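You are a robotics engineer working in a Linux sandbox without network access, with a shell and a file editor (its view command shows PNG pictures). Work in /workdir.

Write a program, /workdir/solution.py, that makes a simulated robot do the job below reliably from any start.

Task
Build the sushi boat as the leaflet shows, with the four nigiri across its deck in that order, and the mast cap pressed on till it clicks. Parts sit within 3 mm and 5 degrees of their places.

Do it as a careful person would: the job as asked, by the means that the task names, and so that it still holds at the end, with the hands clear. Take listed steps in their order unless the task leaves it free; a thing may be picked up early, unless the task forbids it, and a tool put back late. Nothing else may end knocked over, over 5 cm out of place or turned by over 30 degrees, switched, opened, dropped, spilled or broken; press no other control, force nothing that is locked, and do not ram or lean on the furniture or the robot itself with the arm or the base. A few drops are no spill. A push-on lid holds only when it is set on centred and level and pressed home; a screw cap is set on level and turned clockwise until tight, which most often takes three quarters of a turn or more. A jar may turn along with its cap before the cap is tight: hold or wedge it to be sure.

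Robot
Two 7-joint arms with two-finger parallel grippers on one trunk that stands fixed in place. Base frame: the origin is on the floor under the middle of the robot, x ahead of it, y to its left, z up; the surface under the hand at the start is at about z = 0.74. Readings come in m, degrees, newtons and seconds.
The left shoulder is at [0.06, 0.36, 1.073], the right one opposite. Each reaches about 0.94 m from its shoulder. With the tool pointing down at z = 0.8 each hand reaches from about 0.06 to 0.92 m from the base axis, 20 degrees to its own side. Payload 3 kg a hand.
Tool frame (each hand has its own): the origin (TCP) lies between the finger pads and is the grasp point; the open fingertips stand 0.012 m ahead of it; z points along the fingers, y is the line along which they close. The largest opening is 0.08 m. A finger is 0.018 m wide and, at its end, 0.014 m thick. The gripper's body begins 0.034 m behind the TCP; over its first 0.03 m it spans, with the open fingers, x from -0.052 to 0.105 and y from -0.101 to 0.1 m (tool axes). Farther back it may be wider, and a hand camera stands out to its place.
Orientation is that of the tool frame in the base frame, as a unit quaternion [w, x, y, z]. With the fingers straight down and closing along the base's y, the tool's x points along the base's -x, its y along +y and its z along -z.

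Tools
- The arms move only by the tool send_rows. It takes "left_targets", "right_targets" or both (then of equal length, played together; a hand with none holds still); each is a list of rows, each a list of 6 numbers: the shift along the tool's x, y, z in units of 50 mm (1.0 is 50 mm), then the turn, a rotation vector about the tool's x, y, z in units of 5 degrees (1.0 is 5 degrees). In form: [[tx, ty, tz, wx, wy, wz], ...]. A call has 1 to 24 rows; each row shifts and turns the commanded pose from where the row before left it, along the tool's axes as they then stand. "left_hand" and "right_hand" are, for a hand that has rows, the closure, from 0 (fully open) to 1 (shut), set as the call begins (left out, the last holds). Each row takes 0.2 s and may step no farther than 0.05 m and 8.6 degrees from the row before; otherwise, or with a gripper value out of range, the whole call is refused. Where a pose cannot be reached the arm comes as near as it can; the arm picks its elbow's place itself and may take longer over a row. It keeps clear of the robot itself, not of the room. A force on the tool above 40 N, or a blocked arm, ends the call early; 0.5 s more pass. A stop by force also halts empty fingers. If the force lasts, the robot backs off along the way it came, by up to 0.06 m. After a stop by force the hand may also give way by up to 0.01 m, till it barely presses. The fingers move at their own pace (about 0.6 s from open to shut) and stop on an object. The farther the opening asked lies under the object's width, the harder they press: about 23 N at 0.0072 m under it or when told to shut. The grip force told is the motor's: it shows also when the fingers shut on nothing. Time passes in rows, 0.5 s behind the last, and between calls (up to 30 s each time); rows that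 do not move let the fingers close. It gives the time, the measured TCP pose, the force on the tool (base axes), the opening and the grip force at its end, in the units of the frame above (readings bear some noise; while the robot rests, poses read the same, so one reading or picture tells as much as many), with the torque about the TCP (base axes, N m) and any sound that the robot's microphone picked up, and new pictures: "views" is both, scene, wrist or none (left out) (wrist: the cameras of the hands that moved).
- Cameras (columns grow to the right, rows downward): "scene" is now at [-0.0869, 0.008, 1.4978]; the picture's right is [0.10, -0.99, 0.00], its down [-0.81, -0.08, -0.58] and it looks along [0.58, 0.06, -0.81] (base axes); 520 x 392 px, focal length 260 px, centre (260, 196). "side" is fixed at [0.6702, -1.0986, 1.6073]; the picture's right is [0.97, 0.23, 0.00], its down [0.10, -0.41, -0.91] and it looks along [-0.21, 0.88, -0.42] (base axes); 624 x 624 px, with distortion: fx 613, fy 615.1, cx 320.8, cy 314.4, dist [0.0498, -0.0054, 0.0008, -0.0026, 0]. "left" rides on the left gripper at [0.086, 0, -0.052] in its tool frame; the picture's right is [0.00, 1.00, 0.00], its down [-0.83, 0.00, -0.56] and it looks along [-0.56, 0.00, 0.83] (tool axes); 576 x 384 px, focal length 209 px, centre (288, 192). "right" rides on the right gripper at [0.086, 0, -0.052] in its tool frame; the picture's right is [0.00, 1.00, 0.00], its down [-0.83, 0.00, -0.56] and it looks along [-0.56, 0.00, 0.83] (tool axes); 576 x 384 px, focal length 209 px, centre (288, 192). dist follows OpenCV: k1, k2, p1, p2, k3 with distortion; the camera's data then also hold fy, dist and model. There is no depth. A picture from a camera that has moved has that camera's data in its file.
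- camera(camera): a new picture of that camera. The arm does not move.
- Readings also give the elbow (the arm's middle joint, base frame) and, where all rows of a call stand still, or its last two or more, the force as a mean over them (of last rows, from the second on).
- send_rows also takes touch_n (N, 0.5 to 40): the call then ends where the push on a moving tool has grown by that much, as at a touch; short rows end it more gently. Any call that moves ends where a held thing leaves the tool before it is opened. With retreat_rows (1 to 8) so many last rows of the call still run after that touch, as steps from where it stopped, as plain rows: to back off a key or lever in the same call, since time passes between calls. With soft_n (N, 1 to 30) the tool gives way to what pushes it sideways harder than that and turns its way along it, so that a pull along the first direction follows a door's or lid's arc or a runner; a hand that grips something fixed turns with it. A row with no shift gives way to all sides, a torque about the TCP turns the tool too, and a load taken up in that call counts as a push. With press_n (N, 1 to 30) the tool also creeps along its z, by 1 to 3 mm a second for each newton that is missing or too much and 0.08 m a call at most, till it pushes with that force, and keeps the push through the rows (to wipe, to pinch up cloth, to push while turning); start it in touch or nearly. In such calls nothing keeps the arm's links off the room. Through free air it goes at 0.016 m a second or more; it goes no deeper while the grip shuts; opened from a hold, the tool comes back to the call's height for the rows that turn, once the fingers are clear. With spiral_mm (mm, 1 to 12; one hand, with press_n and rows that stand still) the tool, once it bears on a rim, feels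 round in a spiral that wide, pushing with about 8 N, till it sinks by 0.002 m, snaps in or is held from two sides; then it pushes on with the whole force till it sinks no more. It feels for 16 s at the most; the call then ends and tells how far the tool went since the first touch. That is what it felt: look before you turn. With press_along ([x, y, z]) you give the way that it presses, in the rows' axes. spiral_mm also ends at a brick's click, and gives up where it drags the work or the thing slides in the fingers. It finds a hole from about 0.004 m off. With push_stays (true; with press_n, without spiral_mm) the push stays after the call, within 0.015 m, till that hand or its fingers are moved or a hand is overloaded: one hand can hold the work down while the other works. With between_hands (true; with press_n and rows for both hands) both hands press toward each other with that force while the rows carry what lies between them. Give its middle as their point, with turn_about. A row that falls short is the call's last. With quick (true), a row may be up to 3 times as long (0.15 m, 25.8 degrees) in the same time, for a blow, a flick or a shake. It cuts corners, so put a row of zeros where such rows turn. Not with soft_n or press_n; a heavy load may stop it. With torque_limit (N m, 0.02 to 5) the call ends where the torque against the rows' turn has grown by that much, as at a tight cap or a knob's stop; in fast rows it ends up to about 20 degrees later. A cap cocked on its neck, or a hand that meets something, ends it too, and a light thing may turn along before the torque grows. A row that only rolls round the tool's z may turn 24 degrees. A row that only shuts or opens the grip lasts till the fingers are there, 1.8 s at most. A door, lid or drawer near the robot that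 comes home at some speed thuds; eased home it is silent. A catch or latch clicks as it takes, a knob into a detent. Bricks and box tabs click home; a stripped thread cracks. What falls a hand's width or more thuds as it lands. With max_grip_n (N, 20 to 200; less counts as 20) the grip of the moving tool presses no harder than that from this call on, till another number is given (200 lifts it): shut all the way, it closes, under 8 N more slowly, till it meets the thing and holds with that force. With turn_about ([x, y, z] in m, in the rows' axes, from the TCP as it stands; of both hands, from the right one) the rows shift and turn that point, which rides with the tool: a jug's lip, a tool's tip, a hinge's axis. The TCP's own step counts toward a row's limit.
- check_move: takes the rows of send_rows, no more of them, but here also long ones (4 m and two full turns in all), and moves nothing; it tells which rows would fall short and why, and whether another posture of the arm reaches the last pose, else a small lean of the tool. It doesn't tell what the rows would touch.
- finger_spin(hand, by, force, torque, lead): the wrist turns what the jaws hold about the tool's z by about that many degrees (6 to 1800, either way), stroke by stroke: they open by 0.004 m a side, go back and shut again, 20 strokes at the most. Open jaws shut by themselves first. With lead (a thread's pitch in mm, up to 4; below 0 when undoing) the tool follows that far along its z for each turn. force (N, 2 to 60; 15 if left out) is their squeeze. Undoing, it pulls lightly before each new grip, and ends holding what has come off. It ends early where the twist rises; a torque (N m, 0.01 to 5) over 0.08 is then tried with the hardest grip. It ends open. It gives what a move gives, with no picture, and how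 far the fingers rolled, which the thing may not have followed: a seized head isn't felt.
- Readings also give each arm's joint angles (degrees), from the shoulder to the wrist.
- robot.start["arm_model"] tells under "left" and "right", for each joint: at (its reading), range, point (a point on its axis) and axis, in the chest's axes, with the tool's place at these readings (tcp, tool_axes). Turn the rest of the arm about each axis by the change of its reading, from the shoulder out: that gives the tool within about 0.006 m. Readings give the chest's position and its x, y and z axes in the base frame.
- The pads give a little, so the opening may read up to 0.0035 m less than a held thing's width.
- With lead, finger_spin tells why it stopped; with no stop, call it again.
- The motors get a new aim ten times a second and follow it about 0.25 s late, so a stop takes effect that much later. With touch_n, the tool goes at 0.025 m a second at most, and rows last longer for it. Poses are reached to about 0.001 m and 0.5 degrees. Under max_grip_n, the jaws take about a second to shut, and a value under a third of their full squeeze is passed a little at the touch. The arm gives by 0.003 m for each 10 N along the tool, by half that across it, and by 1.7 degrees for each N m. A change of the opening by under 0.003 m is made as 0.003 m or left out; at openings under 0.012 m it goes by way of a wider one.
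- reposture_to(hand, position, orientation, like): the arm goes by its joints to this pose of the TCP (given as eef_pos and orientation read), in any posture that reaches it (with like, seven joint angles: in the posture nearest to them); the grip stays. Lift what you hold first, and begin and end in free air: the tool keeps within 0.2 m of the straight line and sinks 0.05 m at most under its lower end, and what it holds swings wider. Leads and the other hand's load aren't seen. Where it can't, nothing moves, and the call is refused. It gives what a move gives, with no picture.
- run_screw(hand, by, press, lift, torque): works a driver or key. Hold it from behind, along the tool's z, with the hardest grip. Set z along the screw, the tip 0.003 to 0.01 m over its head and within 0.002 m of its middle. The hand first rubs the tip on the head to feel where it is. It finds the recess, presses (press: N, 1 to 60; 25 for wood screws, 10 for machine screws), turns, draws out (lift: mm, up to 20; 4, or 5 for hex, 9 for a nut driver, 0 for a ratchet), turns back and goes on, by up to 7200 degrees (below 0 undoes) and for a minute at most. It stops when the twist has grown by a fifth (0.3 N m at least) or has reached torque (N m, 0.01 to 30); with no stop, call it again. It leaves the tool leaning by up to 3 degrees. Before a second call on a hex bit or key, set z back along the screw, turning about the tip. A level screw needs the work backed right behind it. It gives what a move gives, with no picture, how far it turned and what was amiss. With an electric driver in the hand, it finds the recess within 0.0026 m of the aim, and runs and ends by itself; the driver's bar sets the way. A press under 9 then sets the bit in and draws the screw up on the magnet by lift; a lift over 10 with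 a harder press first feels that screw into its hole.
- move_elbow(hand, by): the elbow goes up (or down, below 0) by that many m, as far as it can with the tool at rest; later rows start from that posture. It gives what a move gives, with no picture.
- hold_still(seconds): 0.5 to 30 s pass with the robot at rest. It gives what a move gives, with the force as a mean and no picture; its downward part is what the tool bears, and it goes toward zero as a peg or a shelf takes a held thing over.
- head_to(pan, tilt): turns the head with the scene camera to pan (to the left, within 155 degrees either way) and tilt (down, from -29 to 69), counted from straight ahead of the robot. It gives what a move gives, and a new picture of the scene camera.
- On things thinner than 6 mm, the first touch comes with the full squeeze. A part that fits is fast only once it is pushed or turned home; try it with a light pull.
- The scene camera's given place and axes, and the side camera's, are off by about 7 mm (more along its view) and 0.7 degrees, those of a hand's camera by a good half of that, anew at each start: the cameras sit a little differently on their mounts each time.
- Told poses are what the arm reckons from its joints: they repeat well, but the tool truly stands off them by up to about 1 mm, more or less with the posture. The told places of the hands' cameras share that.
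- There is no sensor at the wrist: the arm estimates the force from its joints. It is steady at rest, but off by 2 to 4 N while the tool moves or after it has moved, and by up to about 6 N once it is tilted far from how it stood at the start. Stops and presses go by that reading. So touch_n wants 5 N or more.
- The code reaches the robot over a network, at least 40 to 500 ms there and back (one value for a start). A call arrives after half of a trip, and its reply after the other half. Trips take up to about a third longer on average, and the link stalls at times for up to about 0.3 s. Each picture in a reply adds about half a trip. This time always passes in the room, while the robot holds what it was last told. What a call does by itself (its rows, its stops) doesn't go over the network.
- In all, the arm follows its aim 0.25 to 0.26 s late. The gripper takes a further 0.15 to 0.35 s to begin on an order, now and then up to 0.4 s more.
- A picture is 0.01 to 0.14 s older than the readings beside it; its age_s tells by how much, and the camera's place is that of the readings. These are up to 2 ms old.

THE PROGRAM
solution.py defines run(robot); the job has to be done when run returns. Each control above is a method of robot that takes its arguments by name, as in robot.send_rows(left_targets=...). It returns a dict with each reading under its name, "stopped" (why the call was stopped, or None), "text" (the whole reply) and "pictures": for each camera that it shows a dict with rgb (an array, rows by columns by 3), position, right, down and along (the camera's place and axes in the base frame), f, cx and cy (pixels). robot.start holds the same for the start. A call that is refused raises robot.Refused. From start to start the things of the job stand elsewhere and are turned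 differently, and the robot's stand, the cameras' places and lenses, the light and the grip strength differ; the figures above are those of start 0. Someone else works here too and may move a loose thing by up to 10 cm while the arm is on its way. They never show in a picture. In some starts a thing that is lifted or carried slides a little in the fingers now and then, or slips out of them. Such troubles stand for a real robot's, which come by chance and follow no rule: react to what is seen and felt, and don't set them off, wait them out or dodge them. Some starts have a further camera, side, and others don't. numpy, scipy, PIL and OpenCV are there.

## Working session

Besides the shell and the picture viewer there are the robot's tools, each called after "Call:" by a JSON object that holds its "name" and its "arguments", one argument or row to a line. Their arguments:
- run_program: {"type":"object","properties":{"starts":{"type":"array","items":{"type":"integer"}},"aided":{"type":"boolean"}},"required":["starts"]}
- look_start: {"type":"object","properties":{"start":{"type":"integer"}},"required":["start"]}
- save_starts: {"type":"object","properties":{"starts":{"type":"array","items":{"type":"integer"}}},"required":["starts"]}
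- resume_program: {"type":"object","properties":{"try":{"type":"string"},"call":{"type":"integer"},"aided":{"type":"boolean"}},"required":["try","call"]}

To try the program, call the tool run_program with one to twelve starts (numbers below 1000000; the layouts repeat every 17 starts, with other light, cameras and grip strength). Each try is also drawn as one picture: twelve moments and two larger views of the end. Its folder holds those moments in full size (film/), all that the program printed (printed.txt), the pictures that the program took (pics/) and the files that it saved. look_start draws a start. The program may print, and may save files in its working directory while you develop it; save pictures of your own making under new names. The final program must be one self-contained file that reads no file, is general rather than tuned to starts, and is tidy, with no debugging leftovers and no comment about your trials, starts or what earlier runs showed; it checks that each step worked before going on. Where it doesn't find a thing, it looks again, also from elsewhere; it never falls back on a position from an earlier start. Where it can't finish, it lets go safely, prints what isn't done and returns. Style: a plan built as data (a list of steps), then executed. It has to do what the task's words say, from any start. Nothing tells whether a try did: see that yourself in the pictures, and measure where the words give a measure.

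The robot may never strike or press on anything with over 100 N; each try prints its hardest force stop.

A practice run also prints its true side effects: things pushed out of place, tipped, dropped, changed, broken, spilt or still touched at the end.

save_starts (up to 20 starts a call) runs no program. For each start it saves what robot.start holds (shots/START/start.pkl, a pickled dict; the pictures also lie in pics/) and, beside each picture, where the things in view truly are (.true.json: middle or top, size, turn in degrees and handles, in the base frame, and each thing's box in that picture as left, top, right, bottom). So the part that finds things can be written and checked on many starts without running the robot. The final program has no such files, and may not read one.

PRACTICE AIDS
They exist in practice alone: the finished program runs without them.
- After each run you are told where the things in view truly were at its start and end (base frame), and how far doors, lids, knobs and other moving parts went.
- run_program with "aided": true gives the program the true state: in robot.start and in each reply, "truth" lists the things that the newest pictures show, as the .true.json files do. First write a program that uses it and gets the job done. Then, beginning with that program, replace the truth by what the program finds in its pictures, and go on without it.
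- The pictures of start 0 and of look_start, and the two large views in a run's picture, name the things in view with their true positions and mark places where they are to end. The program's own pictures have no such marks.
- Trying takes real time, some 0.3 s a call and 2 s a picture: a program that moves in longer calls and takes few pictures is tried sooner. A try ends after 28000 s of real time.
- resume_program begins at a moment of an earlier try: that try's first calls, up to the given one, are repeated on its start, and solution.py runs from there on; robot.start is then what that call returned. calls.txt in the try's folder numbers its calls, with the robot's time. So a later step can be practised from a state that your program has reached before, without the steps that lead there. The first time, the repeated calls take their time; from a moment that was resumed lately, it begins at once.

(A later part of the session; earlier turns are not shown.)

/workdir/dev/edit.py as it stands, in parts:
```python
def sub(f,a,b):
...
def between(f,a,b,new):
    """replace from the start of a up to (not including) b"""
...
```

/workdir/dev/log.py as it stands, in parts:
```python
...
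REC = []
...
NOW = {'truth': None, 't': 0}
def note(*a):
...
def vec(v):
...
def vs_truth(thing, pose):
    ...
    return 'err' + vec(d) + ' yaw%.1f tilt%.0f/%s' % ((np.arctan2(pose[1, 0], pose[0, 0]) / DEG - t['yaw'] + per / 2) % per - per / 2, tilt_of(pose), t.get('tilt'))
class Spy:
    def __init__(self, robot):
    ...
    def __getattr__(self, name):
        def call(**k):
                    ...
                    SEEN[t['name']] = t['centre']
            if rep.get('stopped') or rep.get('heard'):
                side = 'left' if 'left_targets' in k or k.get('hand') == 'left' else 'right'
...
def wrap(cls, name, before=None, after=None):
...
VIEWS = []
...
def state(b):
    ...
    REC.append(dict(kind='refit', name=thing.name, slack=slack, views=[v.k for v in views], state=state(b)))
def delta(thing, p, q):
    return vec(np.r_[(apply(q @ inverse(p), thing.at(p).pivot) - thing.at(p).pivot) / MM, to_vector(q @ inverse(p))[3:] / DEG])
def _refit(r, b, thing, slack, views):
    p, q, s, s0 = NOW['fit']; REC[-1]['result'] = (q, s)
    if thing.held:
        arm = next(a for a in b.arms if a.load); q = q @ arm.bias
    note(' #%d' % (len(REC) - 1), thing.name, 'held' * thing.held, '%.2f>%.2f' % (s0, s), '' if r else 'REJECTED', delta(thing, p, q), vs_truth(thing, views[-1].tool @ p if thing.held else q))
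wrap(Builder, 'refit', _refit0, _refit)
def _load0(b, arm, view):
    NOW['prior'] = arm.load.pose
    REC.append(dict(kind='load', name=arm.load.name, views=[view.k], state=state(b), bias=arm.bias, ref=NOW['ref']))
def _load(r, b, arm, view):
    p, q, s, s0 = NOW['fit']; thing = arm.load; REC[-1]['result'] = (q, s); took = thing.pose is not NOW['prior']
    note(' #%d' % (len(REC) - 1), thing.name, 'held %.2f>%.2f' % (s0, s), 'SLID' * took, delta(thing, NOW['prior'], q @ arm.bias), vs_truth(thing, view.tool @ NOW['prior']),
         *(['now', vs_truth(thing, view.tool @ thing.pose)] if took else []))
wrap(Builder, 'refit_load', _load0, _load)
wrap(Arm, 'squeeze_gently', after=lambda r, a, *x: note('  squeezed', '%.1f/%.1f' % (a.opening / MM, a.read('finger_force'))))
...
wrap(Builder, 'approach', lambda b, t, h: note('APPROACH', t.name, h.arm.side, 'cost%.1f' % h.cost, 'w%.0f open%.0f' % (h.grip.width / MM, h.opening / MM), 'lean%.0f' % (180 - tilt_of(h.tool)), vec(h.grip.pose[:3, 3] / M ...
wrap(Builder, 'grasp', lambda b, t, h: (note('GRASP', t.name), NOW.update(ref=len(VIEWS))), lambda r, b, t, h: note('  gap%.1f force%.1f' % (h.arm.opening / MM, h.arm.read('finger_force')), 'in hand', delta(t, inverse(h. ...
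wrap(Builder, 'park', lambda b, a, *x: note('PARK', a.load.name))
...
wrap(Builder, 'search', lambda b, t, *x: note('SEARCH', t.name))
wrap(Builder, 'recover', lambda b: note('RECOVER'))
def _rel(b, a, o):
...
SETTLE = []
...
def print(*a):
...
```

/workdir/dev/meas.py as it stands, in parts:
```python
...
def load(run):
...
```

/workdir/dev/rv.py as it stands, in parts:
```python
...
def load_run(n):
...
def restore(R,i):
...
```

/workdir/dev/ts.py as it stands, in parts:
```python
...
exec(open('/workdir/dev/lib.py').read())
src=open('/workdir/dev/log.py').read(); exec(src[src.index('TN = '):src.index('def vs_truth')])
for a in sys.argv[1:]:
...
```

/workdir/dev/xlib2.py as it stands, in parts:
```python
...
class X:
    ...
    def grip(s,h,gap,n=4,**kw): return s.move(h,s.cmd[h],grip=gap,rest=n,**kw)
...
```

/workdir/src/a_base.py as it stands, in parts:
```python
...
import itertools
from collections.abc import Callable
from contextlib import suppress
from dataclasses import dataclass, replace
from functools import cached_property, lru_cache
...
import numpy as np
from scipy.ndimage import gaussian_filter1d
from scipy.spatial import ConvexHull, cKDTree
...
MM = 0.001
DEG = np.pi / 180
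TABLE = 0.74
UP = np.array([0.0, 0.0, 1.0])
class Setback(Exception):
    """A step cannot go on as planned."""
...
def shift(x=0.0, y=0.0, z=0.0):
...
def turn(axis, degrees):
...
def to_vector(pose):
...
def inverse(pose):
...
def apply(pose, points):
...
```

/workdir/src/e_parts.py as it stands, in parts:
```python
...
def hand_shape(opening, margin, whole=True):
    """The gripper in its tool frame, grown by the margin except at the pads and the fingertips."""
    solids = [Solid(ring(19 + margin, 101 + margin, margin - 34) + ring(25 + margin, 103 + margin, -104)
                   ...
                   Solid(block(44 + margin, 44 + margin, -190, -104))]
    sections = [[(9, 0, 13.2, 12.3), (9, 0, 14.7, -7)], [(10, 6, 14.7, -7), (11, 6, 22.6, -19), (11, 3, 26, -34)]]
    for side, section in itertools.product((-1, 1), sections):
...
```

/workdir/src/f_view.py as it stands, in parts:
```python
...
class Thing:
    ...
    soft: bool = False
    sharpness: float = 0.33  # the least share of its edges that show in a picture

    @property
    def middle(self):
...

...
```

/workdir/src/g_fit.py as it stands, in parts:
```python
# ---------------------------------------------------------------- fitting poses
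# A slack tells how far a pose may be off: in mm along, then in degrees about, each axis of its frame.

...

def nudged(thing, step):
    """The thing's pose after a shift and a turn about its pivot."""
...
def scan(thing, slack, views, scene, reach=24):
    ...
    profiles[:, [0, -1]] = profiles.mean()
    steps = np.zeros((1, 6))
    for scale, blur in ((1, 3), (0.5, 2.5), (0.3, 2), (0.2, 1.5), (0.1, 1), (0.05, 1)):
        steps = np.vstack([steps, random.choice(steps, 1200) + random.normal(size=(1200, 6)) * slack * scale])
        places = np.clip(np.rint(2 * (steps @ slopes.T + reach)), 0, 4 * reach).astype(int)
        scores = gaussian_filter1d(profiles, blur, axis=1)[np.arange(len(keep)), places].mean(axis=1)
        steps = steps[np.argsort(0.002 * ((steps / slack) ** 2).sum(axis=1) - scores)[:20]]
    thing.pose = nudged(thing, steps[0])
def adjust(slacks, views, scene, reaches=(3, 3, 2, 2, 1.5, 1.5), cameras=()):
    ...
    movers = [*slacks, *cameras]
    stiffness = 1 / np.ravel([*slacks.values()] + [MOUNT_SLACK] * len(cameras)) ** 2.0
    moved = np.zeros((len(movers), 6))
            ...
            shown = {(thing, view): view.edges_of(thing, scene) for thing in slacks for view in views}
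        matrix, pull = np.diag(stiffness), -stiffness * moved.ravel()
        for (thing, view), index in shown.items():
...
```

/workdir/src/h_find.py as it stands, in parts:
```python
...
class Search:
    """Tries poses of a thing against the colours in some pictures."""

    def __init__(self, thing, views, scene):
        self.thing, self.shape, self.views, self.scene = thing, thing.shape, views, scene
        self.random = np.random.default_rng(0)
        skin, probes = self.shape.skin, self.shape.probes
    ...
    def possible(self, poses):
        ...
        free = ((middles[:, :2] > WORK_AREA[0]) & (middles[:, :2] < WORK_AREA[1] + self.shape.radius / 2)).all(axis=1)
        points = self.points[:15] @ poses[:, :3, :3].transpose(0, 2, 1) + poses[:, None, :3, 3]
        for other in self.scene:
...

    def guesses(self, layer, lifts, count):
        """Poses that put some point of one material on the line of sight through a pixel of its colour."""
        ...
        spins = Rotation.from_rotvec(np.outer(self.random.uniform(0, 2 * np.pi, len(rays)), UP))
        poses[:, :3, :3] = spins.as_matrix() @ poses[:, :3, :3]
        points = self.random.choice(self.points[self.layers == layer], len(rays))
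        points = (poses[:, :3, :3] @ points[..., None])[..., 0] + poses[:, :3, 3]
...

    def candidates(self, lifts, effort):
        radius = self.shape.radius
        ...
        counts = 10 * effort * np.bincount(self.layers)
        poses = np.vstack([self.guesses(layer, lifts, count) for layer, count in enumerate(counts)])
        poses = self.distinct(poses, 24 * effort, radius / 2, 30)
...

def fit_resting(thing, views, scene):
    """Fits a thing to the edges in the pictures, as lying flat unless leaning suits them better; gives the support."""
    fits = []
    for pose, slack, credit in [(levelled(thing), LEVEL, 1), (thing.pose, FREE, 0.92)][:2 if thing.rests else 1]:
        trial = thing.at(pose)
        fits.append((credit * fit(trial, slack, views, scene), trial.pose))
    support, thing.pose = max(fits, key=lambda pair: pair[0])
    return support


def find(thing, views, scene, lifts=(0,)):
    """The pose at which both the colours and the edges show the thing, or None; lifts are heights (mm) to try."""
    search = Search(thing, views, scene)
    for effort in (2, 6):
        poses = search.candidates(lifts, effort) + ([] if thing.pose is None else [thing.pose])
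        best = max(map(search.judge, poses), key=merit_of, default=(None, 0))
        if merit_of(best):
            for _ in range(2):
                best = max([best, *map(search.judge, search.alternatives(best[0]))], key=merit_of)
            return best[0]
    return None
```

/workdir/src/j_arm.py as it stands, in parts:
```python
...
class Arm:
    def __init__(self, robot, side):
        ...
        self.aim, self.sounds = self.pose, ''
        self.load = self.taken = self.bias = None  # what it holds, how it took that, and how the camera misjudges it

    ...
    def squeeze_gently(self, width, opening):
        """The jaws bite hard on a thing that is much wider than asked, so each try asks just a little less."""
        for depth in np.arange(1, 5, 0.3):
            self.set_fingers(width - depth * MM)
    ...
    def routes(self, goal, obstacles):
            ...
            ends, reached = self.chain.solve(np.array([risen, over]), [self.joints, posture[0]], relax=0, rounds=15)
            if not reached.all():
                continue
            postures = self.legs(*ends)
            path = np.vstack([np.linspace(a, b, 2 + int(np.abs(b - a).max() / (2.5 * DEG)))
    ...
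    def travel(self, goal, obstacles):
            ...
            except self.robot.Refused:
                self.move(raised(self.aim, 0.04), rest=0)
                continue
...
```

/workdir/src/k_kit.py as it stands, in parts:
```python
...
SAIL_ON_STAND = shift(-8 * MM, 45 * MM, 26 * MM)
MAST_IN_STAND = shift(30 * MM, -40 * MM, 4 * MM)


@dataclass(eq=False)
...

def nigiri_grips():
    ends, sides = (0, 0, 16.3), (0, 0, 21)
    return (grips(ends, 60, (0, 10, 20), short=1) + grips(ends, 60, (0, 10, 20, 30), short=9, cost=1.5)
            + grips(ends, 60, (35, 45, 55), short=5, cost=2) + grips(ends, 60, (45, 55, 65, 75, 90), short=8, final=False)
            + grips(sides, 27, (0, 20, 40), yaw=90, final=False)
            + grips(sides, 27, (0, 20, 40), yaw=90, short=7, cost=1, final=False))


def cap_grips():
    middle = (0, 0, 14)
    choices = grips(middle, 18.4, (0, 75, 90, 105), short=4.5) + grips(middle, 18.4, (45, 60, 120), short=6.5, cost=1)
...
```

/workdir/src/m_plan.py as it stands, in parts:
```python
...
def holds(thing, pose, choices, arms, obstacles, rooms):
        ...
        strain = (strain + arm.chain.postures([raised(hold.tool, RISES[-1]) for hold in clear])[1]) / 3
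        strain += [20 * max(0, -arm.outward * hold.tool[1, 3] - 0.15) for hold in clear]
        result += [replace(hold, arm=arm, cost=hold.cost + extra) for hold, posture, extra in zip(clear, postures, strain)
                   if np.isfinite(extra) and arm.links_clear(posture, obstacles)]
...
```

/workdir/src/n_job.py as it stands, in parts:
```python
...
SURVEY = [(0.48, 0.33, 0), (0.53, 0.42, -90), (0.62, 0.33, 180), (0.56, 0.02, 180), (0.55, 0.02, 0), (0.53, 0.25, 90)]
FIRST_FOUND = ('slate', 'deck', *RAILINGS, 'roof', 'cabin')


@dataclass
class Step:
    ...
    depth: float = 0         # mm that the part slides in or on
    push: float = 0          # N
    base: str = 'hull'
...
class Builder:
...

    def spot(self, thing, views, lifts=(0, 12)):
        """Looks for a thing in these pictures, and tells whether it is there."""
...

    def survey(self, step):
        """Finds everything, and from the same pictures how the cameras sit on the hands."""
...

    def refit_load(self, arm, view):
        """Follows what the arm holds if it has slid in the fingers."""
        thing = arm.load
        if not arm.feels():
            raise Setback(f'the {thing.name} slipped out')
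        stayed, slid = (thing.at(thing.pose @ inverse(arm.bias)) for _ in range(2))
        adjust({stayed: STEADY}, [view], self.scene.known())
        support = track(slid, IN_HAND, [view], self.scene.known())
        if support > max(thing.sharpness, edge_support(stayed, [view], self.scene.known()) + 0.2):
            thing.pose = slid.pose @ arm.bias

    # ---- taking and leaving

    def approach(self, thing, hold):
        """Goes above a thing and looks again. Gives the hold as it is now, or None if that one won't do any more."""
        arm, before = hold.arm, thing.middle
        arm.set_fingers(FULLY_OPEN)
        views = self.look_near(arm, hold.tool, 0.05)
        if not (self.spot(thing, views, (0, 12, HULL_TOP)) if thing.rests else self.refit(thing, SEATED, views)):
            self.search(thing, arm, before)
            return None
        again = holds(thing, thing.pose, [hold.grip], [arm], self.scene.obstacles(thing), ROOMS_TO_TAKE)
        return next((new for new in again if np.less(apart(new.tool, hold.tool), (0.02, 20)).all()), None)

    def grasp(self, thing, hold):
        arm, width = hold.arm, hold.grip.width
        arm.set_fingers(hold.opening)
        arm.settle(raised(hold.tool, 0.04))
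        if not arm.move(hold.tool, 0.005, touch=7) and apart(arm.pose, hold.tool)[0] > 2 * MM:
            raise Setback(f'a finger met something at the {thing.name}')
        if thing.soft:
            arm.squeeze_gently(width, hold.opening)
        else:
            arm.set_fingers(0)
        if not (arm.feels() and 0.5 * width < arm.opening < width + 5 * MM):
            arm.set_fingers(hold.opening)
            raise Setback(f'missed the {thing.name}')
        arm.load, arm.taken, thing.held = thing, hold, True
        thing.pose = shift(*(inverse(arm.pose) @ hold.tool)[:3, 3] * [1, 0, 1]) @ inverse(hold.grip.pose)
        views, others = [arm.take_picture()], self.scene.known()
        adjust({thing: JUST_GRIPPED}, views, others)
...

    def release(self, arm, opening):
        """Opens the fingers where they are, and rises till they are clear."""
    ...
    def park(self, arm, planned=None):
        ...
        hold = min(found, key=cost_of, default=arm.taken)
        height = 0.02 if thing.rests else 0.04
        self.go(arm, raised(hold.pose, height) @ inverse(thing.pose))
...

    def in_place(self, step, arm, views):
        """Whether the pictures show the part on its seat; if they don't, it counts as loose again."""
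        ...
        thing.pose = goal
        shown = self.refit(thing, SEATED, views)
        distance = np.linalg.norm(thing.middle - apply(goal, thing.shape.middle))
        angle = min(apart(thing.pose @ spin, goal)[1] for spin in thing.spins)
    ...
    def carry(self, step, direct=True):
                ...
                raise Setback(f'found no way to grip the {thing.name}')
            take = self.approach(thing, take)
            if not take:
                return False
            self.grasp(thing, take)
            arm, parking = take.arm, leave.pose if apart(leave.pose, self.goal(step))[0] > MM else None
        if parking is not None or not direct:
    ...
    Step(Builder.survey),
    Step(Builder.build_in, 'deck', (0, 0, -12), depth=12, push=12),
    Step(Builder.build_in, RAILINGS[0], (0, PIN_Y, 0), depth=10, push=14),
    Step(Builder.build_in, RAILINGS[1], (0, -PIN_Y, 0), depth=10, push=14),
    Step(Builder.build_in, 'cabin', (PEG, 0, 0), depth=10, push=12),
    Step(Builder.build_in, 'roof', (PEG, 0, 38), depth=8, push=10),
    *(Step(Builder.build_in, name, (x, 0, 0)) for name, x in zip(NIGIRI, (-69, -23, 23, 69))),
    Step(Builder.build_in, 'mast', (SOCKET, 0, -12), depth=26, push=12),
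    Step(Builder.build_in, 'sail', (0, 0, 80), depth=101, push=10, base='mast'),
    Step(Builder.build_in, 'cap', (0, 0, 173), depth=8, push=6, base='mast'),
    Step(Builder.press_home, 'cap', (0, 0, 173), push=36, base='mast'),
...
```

```bash
cd /workdir && cat > dev/q5.py <<'E'
exec(open('/workdir/dev/rv.py').read().split("if __name__")[0])
class Rb: pass
R=load_run('25_10'); r=Rb(); r.start=dict(R['start']); r.start['pictures']=pickle.load(open('data/s10.pkl','rb'))['start']['pictures']
arm=Arm(r,'left'); _,S,V=restore(R,len(R['rec'])-1)
tool=R['views'][-1]['tool']; tool=raised(tool,.95-tool[2,3]); arm.aim=tool; q=arm.chain.postures([tool]); print(q[0]/DEG,q[1])
arm.reading=dict(arm.reading); arm.reading['left_joint angles']=q[0][0]/DEG
print(arm.chain.low/DEG,arm.chain.high/DEG)
for b in (0,90,-90,180):
    g=arm.camera.viewpoint(np.array([.348,.47,TABLE]),.36,b,70); p,s=arm.chain.postures([g]); print(b,g[:3,3],p/DEG,s,arm.can_reach(g,S.obstacles()))
# where can either arm look at all?
for x in (.28,.35,.42,.55,.7,.8):
    print(x,[''.join('X' if np.isfinite(arm.chain.postures([arm.camera.viewpoint(np.array([x,y,TABLE]),d,b,e)])[1][0]) else '.' for b in (0,90,-90,180)) for y in (-.3,0,.3,.45,.6) for d,e in ((.36,70),(.28,70))])
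E
export OMP_NUM_THREADS=1 OPENBLAS_NUM_THREADS=1; python3 dev/q5.py
```

```text
[[0. 0. 0. 0. 0. 0. 0.]] [inf]
[-164.  -99. -164.    6. -164.  -33. -209.] [164.  99. 164. 174. 164. 179. 119.]
0 [0.29 0.47 1.01] [[-21.34 -41.73  -0.18 164.17  -5.51  70.7  -19.04]] [0.42] False
90 [0.35 0.42 1.01] [[-18.89 -40.35   0.68 164.99  15.76  60.8   63.23]] [0.47] False
-90 [0.35 0.52 1.01] [[ -22.01  -38.49   -3.03  166.03  -19.77   48.23 -101.78]] [0.54] False
180 [0.4  0.47 1.01] [[  -2.13  -37.56  -20.27  166.63  -12.64   36.46 -190.52]] [0.87] False
0.28 ['XXXX', 'XXXX', 'XXXX', 'XXXX', '....', '...X', '....', '....', 'XXXX', 'XXXX']
0.35 ['XXXX', 'XXXX', 'XXXX', 'X.XX', 'XXXX', 'X..X', 'XXXX', 'XX..', 'XXXX', 'XXXX']
0.42 ['XXXX', 'XXXX', 'X.XX', 'XXXX', 'XXXX', 'XXXX', 'XXXX', 'XXXX', 'XXXX', 'XXXX']
0.55 ['....', '....', 'XXXX', 'XXXX', 'XXXX', 'XXXX', 'XXXX', 'XXXX', 'XXX.', 'XXX.']
0.7 ['....', '....', 'XXXX', 'XXXX', 'XXXX', 'XXXX', 'XXXX', 'XXXX', 'XXXX', 'XXXX']
0.8 ['....', '....', '....', '...X', 'XXXX', 'XXXX', 'XXXX', 'XXXX', 'XXXX', 'XXXX']
```

```bash
cd /workdir && cat > /tmp/e.py <<'E'
exec(open('dev/edit.py').read())
# ---- slacks as matrices
between('g_fit.py','# A slack tells','def nudged','''# The rows of a slack are the ways in which a pose may be off: in mm along, then in degrees about, the axes of its frame.

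FIT_UNITS = np.repeat([MM, DEG], 3)
FREE = np.diag([5, 5, 4, 8, 8, 8])
LEVEL = np.diag([8, 8, 0.5, 0.2, 0.2, 8])
FLAT = np.diag([8, 8, 0.002, 0.002, 0.002, 8])
UPRIGHT = np.diag([2, 2, 0.3, 0.02, 0.02, 3])
SEATED = np.diag([2, 2, 2, 1, 1, 3])
IN_SOCKET = np.diag([1, 1, 0.3, 0.3, 0.3, 0.02])
JUST_GRIPPED = np.diag([0.1, 0.5, 0.03, 0.03, 0.03, 0.1])
STEADY = np.diag([0.2] * 6)
MOUNT_SLACK = np.diag([3, 3, 7, 0.3, 0.3, 0.3])


def stiffness_of(*slacks):
    return block_diag(*(np.linalg.inv(slack.T @ slack) for slack in slacks))


''')
sub('a_base.py','from scipy.ndimage','from scipy.linalg import block_diag\nfrom scipy.ndimage')
sub('a_base.py','from collections.abc import Callable','from collections import Counter\nfrom collections.abc import Callable')
sub('a_base.py','import dataclass, replace','import dataclass, field, replace')
sub('g_fit.py','''    steps = np.zeros((1, 6))
''','''    steps, stiffness = np.zeros((1, 6)), stiffness_of(slack)
''')
sub('g_fit.py','random.normal(size=(1200, 6)) * slack * scale','random.normal(size=(1200, len(slack))) @ slack * scale')
sub('g_fit.py','((steps / slack) ** 2).sum(axis=1)','(steps @ stiffness * steps).sum(axis=1)')
sub('g_fit.py','''1 / np.ravel([*slacks.values()] + [MOUNT_SLACK] * len(cameras)) ** 2.0''','''stiffness_of(*slacks.values(), *[MOUNT_SLACK] * len(cameras))''')
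sub('g_fit.py','np.diag(stiffness), -stiffness * moved.ravel()','stiffness.copy(), -stiffness @ moved.ravel()')
open('src/g_fit.py','a').write('''

def pose_in_hand(thing, view, scene, downs):
    """Where a held thing is now: as before, or clearly slid along one of the downs or swung between the pads."""
    steady = thing.at(thing.pose)
    adjust({steady: STEADY}, [view], scene)
    best = max(edge_support(steady, [view], scene) / 0.65, thing.sharpness), thing.pose
    slack = np.vstack([STEADY, np.pad(3 * downs, ((0, 0), (0, 3))), np.diag([0, 0, 0, 0.5, 8 if thing.soft else 0.3, 0])])
    for down, slide, swing in itertools.product(downs, (0, 5, 10), (0, -20, 20) if thing.soft else (0,)):
        trial = thing.at(shift(*down * slide * MM) @ turn('y', swing) @ thing.pose)
        best = max(best, (fit(trial, slack, [view], scene), trial.pose), key=itemgetter(0))
    return best[1]
''')
sub('f_view.py','''show in a picture
''','''show in a picture
    misses: Counter = field(default_factory=Counter)  # how often an arm has failed with a grip
''')
# ---- finding
sub('h_find.py','''    def __init__(self, thing, views, scene):
        self.thing, self.shape, self.views, self.scene = thing, thing.shape, views, scene
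''','''    def __init__(self, thing, views, scene, near, radius):
        self.thing, self.shape, self.views, self.scene = thing, thing.shape, views, scene
        self.near, self.radius = near, radius
''')
sub('h_find.py','''"""Tries poses of a thing against the colours in some pictures."""''','''"""Tries poses of a thing, within a radius of a point, against the colours in some pictures."""''')
sub('h_find.py','''        points = self.points[:15] @''','''        free &= np.linalg.norm((middles - self.near)[:, :2], axis=1) < self.radius
        points = self.points[:15] @''')
sub('h_find.py','def guesses(self, layer, lifts, count):','def guesses(self, layer, lifts, lean, count):')
sub('h_find.py','''        poses[:, :3, :3] = spins.as_matrix() @ poses[:, :3, :3]
''','''        leans = Rotation.from_rotvec(self.random.normal(size=(len(rays), 3)) * lean * DEG)
        poses[:, :3, :3] = (spins * leans).as_matrix() @ poses[:, :3, :3]
''')
sub('h_find.py','def candidates(self, lifts, effort):','def candidates(self, lifts, effort, lean):')
sub('h_find.py','self.guesses(layer, lifts, count)','self.guesses(layer, lifts, lean, count)')
between('h_find.py','def fit_resting',None,'''def fit_resting(thing, views, scene):
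    """Fits a thing to the edges in the pictures, as lying flat unless it clearly leans; gives the support."""
    flat, leaning = thing.at(levelled(thing)), thing.at(thing.pose)
    support, thing.pose = fit(flat, LEVEL, views, scene), flat.pose
    other = 0.92 * fit(leaning, FREE, views, scene) if thing.rests else 0
    distance, angle = apart(leaning.pose, levelled(leaning))
    if other > support + 0.15 or (other > support and (angle > 6 or distance > 4 * MM)):
        support, thing.pose = other, leaning.pose
    return support


def find(thing, views, scene, lifts, near, radius):
    """The pose at which both the colours and the edges show the thing, or None; lifts are heights (mm) to try."""
    search = Search(thing, views, scene, near, radius)
    for effort, lean in ((2, 0), (6, 0), (6, 30))[:3 if thing.rests else 2]:
        poses = search.candidates(lifts, effort, lean) + ([] if thing.pose is None else [thing.pose])
        best = max(map(search.judge, poses), key=merit_of, default=(None, 0))
        if merit_of(best):
            for _ in range(2):
                best = max([best, *map(search.judge, search.alternatives(best[0]))], key=merit_of)
            return best[0]
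    return None
''')
# ---- arm
sub('j_arm.py','''self.load = self.taken = self.bias = None  # what it holds, how it took that, and how the camera misjudges it''','''self.load = self.taken = None  # what it holds, and how it took that''')
sub('j_arm.py','''            if not reached.all():
                continue
''','''            if not reached[1] or np.greater(apart(self.chain.forward(ends[0])[0][0], risen), (0.02, 6)).any():
                continue
''')
sub('j_arm.py','''self.move(raised(self.aim, 0.04), rest=0)''','''self.move(raised(self.aim, np.clip(1.15 - self.aim[2, 3], 0, 0.04)))''')
sub('j_arm.py','np.arange(1, 5, 0.3)','np.arange(1, 3.8, 0.3)')
sub('e_parts.py','(9, 0, 13.2, 12.3)','(9, 0, 13.2, 12.3 + margin / 2 * whole)')
sub('e_parts.py','grown by the margin except at the pads and the fingertips','grown by the margin except at the pads')
# ---- grips
between('k_kit.py','def nigiri_grips','def cap_grips','''def nigiri_grips():
    ends = (0, 0, 16.3)
    choices = grips(ends, 60, (0, 10, 20), short=1) + grips(ends, 60, (0, 10, 20, 30), short=5, cost=1.5)
    choices += grips(ends, 60, (35, 45, 55), short=5, cost=2) + grips(ends, 60, (45, 55, 65, 75, 90), short=8, final=False)
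    for y, short in itertools.product((0, -10, 10), (0, 6)):
        choices += grips((0, y, 21), 27, (0, 20, 40), yaw=90, short=short, cost=abs(y) / 4 + short / 6, final=False)
    return choices


''')
sub('m_plan.py','''        strain += [20 * max(0, -arm.outward * hold.tool[1, 3] - 0.15) for hold in clear]
''','''        strain += [20 * max(0, -arm.outward * hold.tool[1, 3] - 0.15) + 1.5 * thing.misses[arm, hold.grip]
                   for hold in clear]
''')
# ---- job
sub('n_job.py','''*RAILINGS, 'roof', 'cabin')
''','''*RAILINGS, 'roof', 'cabin')
FEELERS = [(0, 0)] + [(radius * np.cos(k * angle * DEG), radius * np.sin(k * angle * DEG))
                      for radius, count, angle in ((1.2, 5, 144), (2.4, 8, 135)) for k in range(count)]
''')
between('n_job.py','    def spot(self','    def survey','''    def spot(self, thing, views, lifts=(0, 12), near=UP, radius=np.inf):
        """Looks for a thing in these pictures, and tells whether it is there."""
        others = self.scene.known(thing, *(self.scene.built if thing.name == 'hull' else []))
        lifts = lifts if thing.rests or len(lifts) == 1 else [0]
        pose = find(thing, views, others, lifts, near, radius) if views else None
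        if pose is not None:
            self.scene.relocate(thing, pose)
        return pose is not None

    def search(self, thing, arm, near):
        """Finds a thing that isn't where it was thought to be: round that place first, then everywhere."""
        views = self.look_over(arm, [(*near[:2], bearing) for bearing in (0, 90, -90, 180)])
        if not self.spot(thing, views, ANY_LEVEL, near, 0.2):
            views += self.look_everywhere([arm] if arm.load else self.arms)
            if not self.spot(thing, views, ANY_LEVEL):
                raise Setback(f'cannot find the {thing.name}')

''')
sub('n_job.py','FIRST_FOUND = (','ANY_LEVEL = (0, 12, HULL_TOP)\nFIRST_FOUND = (')
between('n_job.py','    def refit_load','    def release','''    def refit_load(self, arm, view):
        """Follows what the arm holds if it has slid in the fingers."""
        if not arm.feels():
            raise Setback(f'the {arm.load.name} slipped out')
        downs = -np.array([arm.pose[2, :3], arm.taken.tool[2, :3]])
        arm.load.pose = pose_in_hand(arm.load, view, self.scene.known(), downs[:1 if downs[0] @ downs[1] > 0.97 else 2])

    # ---- taking and leaving

    def shows(self, thing, view):
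        """Whether this one picture shows the thing at its pose."""
        trial = thing.at(thing.pose)
        adjust({trial: 3 * STEADY}, [view], self.scene.known())
        return edge_support(trial, [view], self.scene.known()) > 0.8 * thing.sharpness

    def approach(self, thing, hold):
        """Goes above a thing and looks again. Gives the hold as it is now, or None if that one won't do any more."""
        arm, before = hold.arm, thing.middle
        arm.set_fingers(FULLY_OPEN)
        views = self.look_near(arm, hold.tool, 0.05)
        found = self.spot(thing, views, ANY_LEVEL, before, 0.14) if thing.rests else self.refit(thing, UPRIGHT, views)
        if not (found and self.shows(thing, views[-1])):
            self.search(thing, arm, before)
            return None
        again = holds(thing, thing.pose, [hold.grip], [arm], self.scene.obstacles(thing), ROOMS_TO_TAKE)
        return next((new for new in again if np.less(apart(new.tool, hold.tool), (0.02, 20)).all()), None)

    def grasp(self, thing, hold):
        arm, width = hold.arm, hold.grip.width
        arm.set_fingers(hold.opening)
        top = apply(thing.pose, thing.shape.corners)[:, 2].max()
        arm.settle(raised(hold.tool, np.clip(top + 0.017 - hold.tool[2, 3], 0.02, 0.04)))
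        if not self.shows(thing, arm.take_picture()):
            raise Setback(f'the {thing.name} is no longer there')
        if not arm.move(hold.tool, 0.004, touch=6) and apart(arm.pose, hold.tool)[0] > 2 * MM:
            raise Setback(f'a finger met something at the {thing.name}')
        if thing.soft:
            arm.squeeze_gently(width, hold.opening)
        else:
            arm.set_fingers(0)
        if not (arm.feels() and 0.5 * width < arm.opening < width + 5 * MM):
            arm.set_fingers(hold.opening)
            raise Setback(f'missed the {thing.name}')
        arm.load, arm.taken, thing.held = thing, hold, True
        thing.pose = shift(*(inverse(arm.pose) @ hold.tool)[:3, 3] * [1, 0, 1]) @ inverse(hold.grip.pose)
        adjust({thing: JUST_GRIPPED}, [arm.take_picture()], self.scene.known())
        arm.move(raised(arm.aim, 0.025 if thing.rests else 0.05), 0.005)
        self.refit_load(arm, arm.take_picture())

    def lower(self, arm, pose, depth=0, push=6):
        """Sets the load down at a pose, the last mm of depth in or on its seat; tells whether it got there.

        Where it meets the rim of the seat, it is lifted off and tried again a little to the side.
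        """
        thing = arm.load
        for x, y in FEELERS if depth else FEELERS[:1]:
            home = shift(x * MM, y * MM) @ pose @ inverse(thing.pose)
            arm.settle(raised(home, (depth + 4) * MM))
            for force in (push, 2 * push):
                arm.move(raised(home, 0 if thing.soft else -(4 + 0.6 * force) * MM), 0.002, touch=force)
                if not depth:
                    return True
                self.refit_load(arm, arm.take_picture())
                proud = (arm.pose @ thing.pose - pose)[2, 3] / MM
                if not 1.5 < proud < depth - 2:
                    break
            if proud < 4:
                return True
            arm.move(raised(arm.aim, (depth + 4 - proud) * MM), 0.005, rest=0)
        return False

''')
between('n_job.py','        height = 0.02 if thing.rests','    def in_place','''        depth = 0 if thing.rests else STAND_DEPTH
        self.go(arm, raised(hold.pose, depth * MM + 0.025) @ inverse(thing.pose))
        self.refit_load(arm, arm.take_picture())
        if not self.lower(arm, hold.pose, depth):
            raise Setback(f'cannot put the {thing.name} back')
        self.release(arm, hold.opening + 6 * MM)
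        thing.pose = levelled(thing) if thing.rests else hold.pose

    def insert(self, arm, step):
        """Brings the held part over its seat, lines it up by the pictures and pushes it home."""
        thing = arm.load
        found = self.held_holds(arm, self.goal(step))
        if not found:
            return self.park(arm)
        spin = inverse(self.goal(step)) @ found[0].pose

        def hovering(height):
            return raised(self.goal(step) @ spin, (step.depth + height) * MM) @ inverse(thing.pose)

        views = self.look_near(arm, hovering(0), 0.025)
        for height in (14, 7, None):
            self.refit_load(arm, views[-1])
            self.refit_base(arm, step, views)
            if height:
                arm.settle(hovering(height))
                views.append(arm.take_picture())
        if self.lower(arm, self.goal(step) @ spin, step.depth, step.push):
            return self.release(arm, found[0].opening)
        if thing.rests:
            arm.move(hovering(20), 0.005)
            self.park(arm)
        raise Setback(f'the {thing.name} did not go home')

''')
sub('k_kit.py','''MAST_IN_STAND = shift(30 * MM, -40 * MM, 4 * MM)
''','''MAST_IN_STAND = shift(30 * MM, -40 * MM, 4 * MM)
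STAND_DEPTH = 24
''')
sub('n_job.py','shown = self.refit(thing, SEATED, views)\n        distance','shown = self.refit(thing, UPRIGHT if thing.soft else SEATED, views)\n        distance')
sub('n_job.py','''            take = self.approach(thing, take)
            if not take:
                return False
            self.grasp(thing, take)
''','''            try:
                hold = self.approach(thing, take)
                if not hold:
                    return False
                self.grasp(thing, hold)
            except Setback:
                thing.misses[take.arm, take.grip] += 1
                raise
''')
sub('n_job.py','push: float = 0          # N','push: float = 6          # N')
s=open('src/n_job.py').read()
for a,b in (('depth=12, push=12','depth=12, push=10'),('depth=10, push=14','depth=10, push=12'),("(PEG, 0, 0), depth=10, push=12","(PEG, 0, 0), depth=10, push=8"),('depth=8, push=10','depth=8, push=8'),('depth=26, push=12','depth=26, push=9'),('depth=101, push=10','depth=101, push=8'),("depth=8, push=6, base","depth=8, base")): 
    assert a in s,a; s=s.replace(a,b)
open('src/n_job.py','w').write(s)
# ---- log
between('dev/log.py','def _load0','wrap(Builder, \'refit_load\'','''def _load0(b, arm, view):
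    NOW['prior'] = arm.load.pose
    REC.append(dict(kind='load', name=arm.load.name, views=[view.k], state=state(b), ref=NOW['ref']))
def _load(r, b, arm, view):
    thing = arm.load; p = NOW['prior']; REC[-1]['result'] = (thing.pose, 0); took = thing.pose is not p
    note(' #%d' % (len(REC) - 1), thing.name, 'held %.2f' % edge_support(thing.at(p), [view], b.scene.known()), vs_truth(thing, view.tool @ p),
         *(['SLID %.2f' % edge_support(thing, [view], b.scene.known()), delta(thing, p, thing.pose), vs_truth(thing, view.tool @ thing.pose)] if took else []))
''')
sub('dev/log.py','''    if thing.held:
        arm = next(a for a in b.arms if a.load); q = q @ arm.bias
''','')
sub('dev/log.py',", 'bias', delta(t, t.pose @ h.arm.bias, t.pose)","")
sub('dev/log.py',"NOW.update(ref=len(VIEWS))","NOW.update(ref=len(VIEWS) + 1)")
sub('dev/log.py',"wrap(Builder, 'recover'","wrap(Builder, 'lower', lambda b, *x: NOW.update(pecks=len(SETTLE)), lambda r, b, a, p, *x: note('  lowered', r, 'pecks', len(SETTLE) - NOW['pecks'], 'at', vec(to_vector(inverse(p) @ a.pose @ a.load.pose) / FIT_UNITS)))\nwrap(Builder, 'shows', after=lambda r, b, t, v: note('  shows', r, 'v%d %.2f' % (v.k, edge_support(t, [v], b.scene.known()))))\nwrap(Builder, 'recover'")
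sub('dev/log.py',"            if rep.get('stopped') or rep.get('heard'):","            if rep.get('stopped') and 'as much as was asked' not in rep['stopped'] or rep.get('heard'):")
E
python3 /tmp/e.py; cat > dev/q6.py <<'E'
"""replay in-hand tracking against the truth"""
exec(open('/workdir/dev/rv.py').read().split("if __name__")[0])
src=open('/workdir/dev/log.py').read(); NOW={}; exec(src[src.index('def vec'):src.index('class Spy')]); exec(src[src.index('def delta'):src.index('def _refit(')])
for n in sys.argv[1:]:
    R=load_run(n); cur={}; t0=time.time(); cnt=0
    for i,r in enumerate(R['rec']):
        if r['kind']!='load': continue
        r,S,V=restore(R,i); t=S[r['name']]; t.pose=cur.setdefault(r['ref'],t.pose); p=t.pose; v=V[0]; cnt+=1
        downs=-np.array([v.tool[2,:3],R['views'][r['ref']]['tool'][2,:3]])
        q=pose_in_hand(t,v,S.known(),downs[:1 if downs[0]@downs[1]>.97 else 2]); NOW['truth']=R['views'][r['views'][0]]['truth']
        e=vs_truth(t,v.tool@p); big=e and max(abs(float(x)) for x in e[4:e.index(']')].split())>2.2
        if q is not p or big: print(n,i,t.name,'%.2f'%edge_support(t,V,S.known()),e,*(['SLID %.2f'%edge_support(t.at(q),V,S.known()),delta(t,p,q),vs_truth(t,v.tool@q)] if q is not p else []))
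        cur[r['ref']]=q
    print(n,cnt,'%.1f s each'%((time.time()-t0)/cnt))
E
export OMP_NUM_THREADS=1 OPENBLAS_NUM_THREADS=1; (python3 dev/q6.py 25_8 > /tmp/a.txt 2>&1 &  python3 dev/q6.py 25_4 25_10 25_6 > /tmp/b.txt 2>&1; wait); cut -c1-170 /tmp/a.txt /tmp/b.txt
```

```text
25_8 15 deck 0.30 err[-0.5 0.1 7.4] yaw0.2 tilt0/1 SLID 0.90 [0.1 0.5 4.8 -1.3 0.7 0.5] err[0.5 -0.8 0.3] yaw-0.3 tilt2/1
25_8 22 deck 0.53 err[1.2 -1.5 0.2] yaw0.1 tilt4/8 SLID 0.86 [0.1 0.3 2.6 -0.1 -0.3 -0.2] err[0.6 -1.7 -2.5] yaw0.3 tilt4/8
25_8 23 deck 0.61 err[0.8 -1.4 -2.7] yaw0.3 tilt3/7
25_8 24 deck 0.30 err[1.0 -1.4 -2.4] yaw-0.5 tilt1/4 SLID 0.78 [0.7 -0.2 -4.2 0.6 -1.5 0.4] err[1.8 -1.1 2.8] yaw-0.8 tilt1/4
25_8 28 deck 0.72 err[1.7 -1.4 2.5] yaw-0.0 tilt2/6
25_8 30 deck 0.67 err[2.3 -1.1 2.4] yaw-0.3 tilt2/7
25_8 31 deck 0.67 err[2.4 -1.2 2.0] yaw-0.2 tilt2/8
25_8 34 deck 0.74 err[1.7 -1.5 2.6] yaw0.0 tilt0/6
25_8 36 deck 0.56 err[1.8 -1.5 2.4] yaw0.0 tilt0/5
25_8 38 deck 0.62 err[2.4 -0.7 2.2] yaw-0.2 tilt1/8
25_8 39 deck 0.75 err[2.5 -0.7 1.8] yaw-0.1 tilt0/8
25_8 40 deck 0.35 err[2.0 -1.0 10.5] yaw-0.8 tilt2/5 SLID 0.67 [0.1 0.3 5.6 -0.3 -1.3 0.0] err[2.1 -1.2 4.3] yaw-0.8 tilt1/5
25_8 89 roof 0.13 err[0.2 -1.1 2.3] yaw0.2 tilt0/0 SLID 0.81 [-0.1 0.1 2.6 -0.2 -0.3 -0.1] err[0.1 -1.2 -0.2] yaw0.4 tilt1/0
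25_8 121 prawn 0.55 err[-0.0 -0.2 0.8] yaw1.2 tilt0/3 SLID 0.85 [-0.3 -0.1 0.5 0.3 2.9 -0.1] err[0.3 -0.4 0.3] yaw1.4 tilt3/3
25_8 132 mackerel 0.52 err[-0.3 -0.7 0.7] yaw-0.5 tilt18/20 SLID 0.86 [-1.8 0.6 1.8 1.5 1.1 0.0] err[0.8 0.3 -1.1] yaw-0.6 tilt19/20
25_8 139 mackerel 0.16 err[1.1 -1.8 -1.9] yaw0.6 tilt2/0 SLID 0.72 [0.6 1.0 -1.6 -0.6 0.1 0.1] err[2.2 -1.5 -0.1] yaw0.4 tilt1/0
25_8 140 mackerel 0.27 err[2.4 -1.7 -1.2] yaw-0.1 tilt2/0 SLID 0.75 [0.0 0.0 -1.1 -0.4 0.3 0.1] err[2.5 -1.8 -0.1] yaw-0.2 tilt1/0
25_8 178 sail 0.55 err[1.3 -1.0 1.3] yaw0.0 tilt0/1 SLID 0.85 [0.1 0.0 0.8 0.9 0.1 0.0] err[0.7 -1.0 0.5] yaw-0.2 tilt1/1
25_8 205 cap 0.24 err[0.2 -0.7 -0.5] yaw0.3 tilt0/4 SLID 0.43 [-0.5 -0.2 -0.1 0.0 0.1 0.0] err[0.0 -0.6 -1.1] yaw0.3 tilt0/4
25_8 93 0.3 s each
25_4 36 railing 0.51 err[0.1 -0.3 0.9] yaw0.5 tilt0/0 SLID 0.80 [0.1 0.4 1.3 0.7 0.3 0.2] err[-0.2 -0.1 -0.4] yaw0.1 tilt1/0
25_4 78 tuna 0.29 err[-0.4 1.4 -0.1] yaw-0.8 tilt0/0 SLID 1.00 [0.4 -0.0 16.7 0.3 -13.8 -0.0] err[-0.5 0.4 -16.7] yaw-0.8 tilt14/0
25_4 80 tuna 1.00 err[-0.2 -0.6 -16.5] yaw-0.2 tilt14/0
25_4 91 omelette 0.30 err[-0.4 1.7 0.4] yaw-1.0 tilt0/0 SLID 0.92 [-0.7 -0.1 15.5 1.0 -5.9 0.3] err[-0.6 0.6 -15.1] yaw-1.2 tilt6/0
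25_4 39 0.2 s each
25_10 29 railing 0.48 err[-0.7 -0.6 -0.4] yaw0.7 tilt0/0 SLID 0.98 [0.2 0.7 1.1 -0.0 -0.3 0.2] err[-0.6 -1.3 -1.5] yaw0.4 tilt0/0
25_10 34 railing 0.19 err[-1.2 -0.2 -2.0] yaw0.1 tilt1/1 SLID 0.99 [-0.3 -0.7 -1.0 -0.2 0.3 0.0] err[-0.5 0.1 -1.0] yaw0.1 tilt1/1
25_10 41 other railing 0.35 err[-1.1 -1.0 3.3] yaw-0.0 tilt0/0 SLID 0.94 [-0.3 -0.1 4.4 -0.1 -0.2 -0.1] err[-1.0 -0.7 -1.1] yaw0.1 tilt0/0
25_10 73 tuna 0.49 err[0.1 -0.9 1.2] yaw0.1 tilt24/21 SLID 0.92 [-1.2 -0.4 1.2 1.5 -2.9 -0.4] err[0.6 -0.2 -0.9] yaw-0.1 tilt21/21
25_10 74 tuna 0.30 err[-0.8 -0.4 3.7] yaw0.9 tilt3/12 SLID 0.94 [-0.3 0.5 5.5 -1.3 -11.6 0.4] err[-0.1 -1.7 -1.7] yaw-0.1 tilt15/12
25_10 78 tuna 0.75 err[-0.2 -0.8 -2.7] yaw0.4 tilt3/1
25_10 102 omelette 0.61 err[0.8 -0.6 0.2] yaw0.0 tilt0/0 SLID 0.97 [-1.0 -0.0 15.8 0.0 -5.1 -0.0] err[0.7 -2.0 -15.5] yaw0.0 tilt5/0
25_10 117 mackerel 0.40 err[0.9 0.8 0.2] yaw0.5 tilt3/0 SLID 0.76 [-1.5 0.3 0.4 -1.8 1.3 0.0] err[-0.1 -0.0 -0.5] yaw0.1 tilt2/0
25_10 48 0.3 s each
25_6 30 0.2 s each
```

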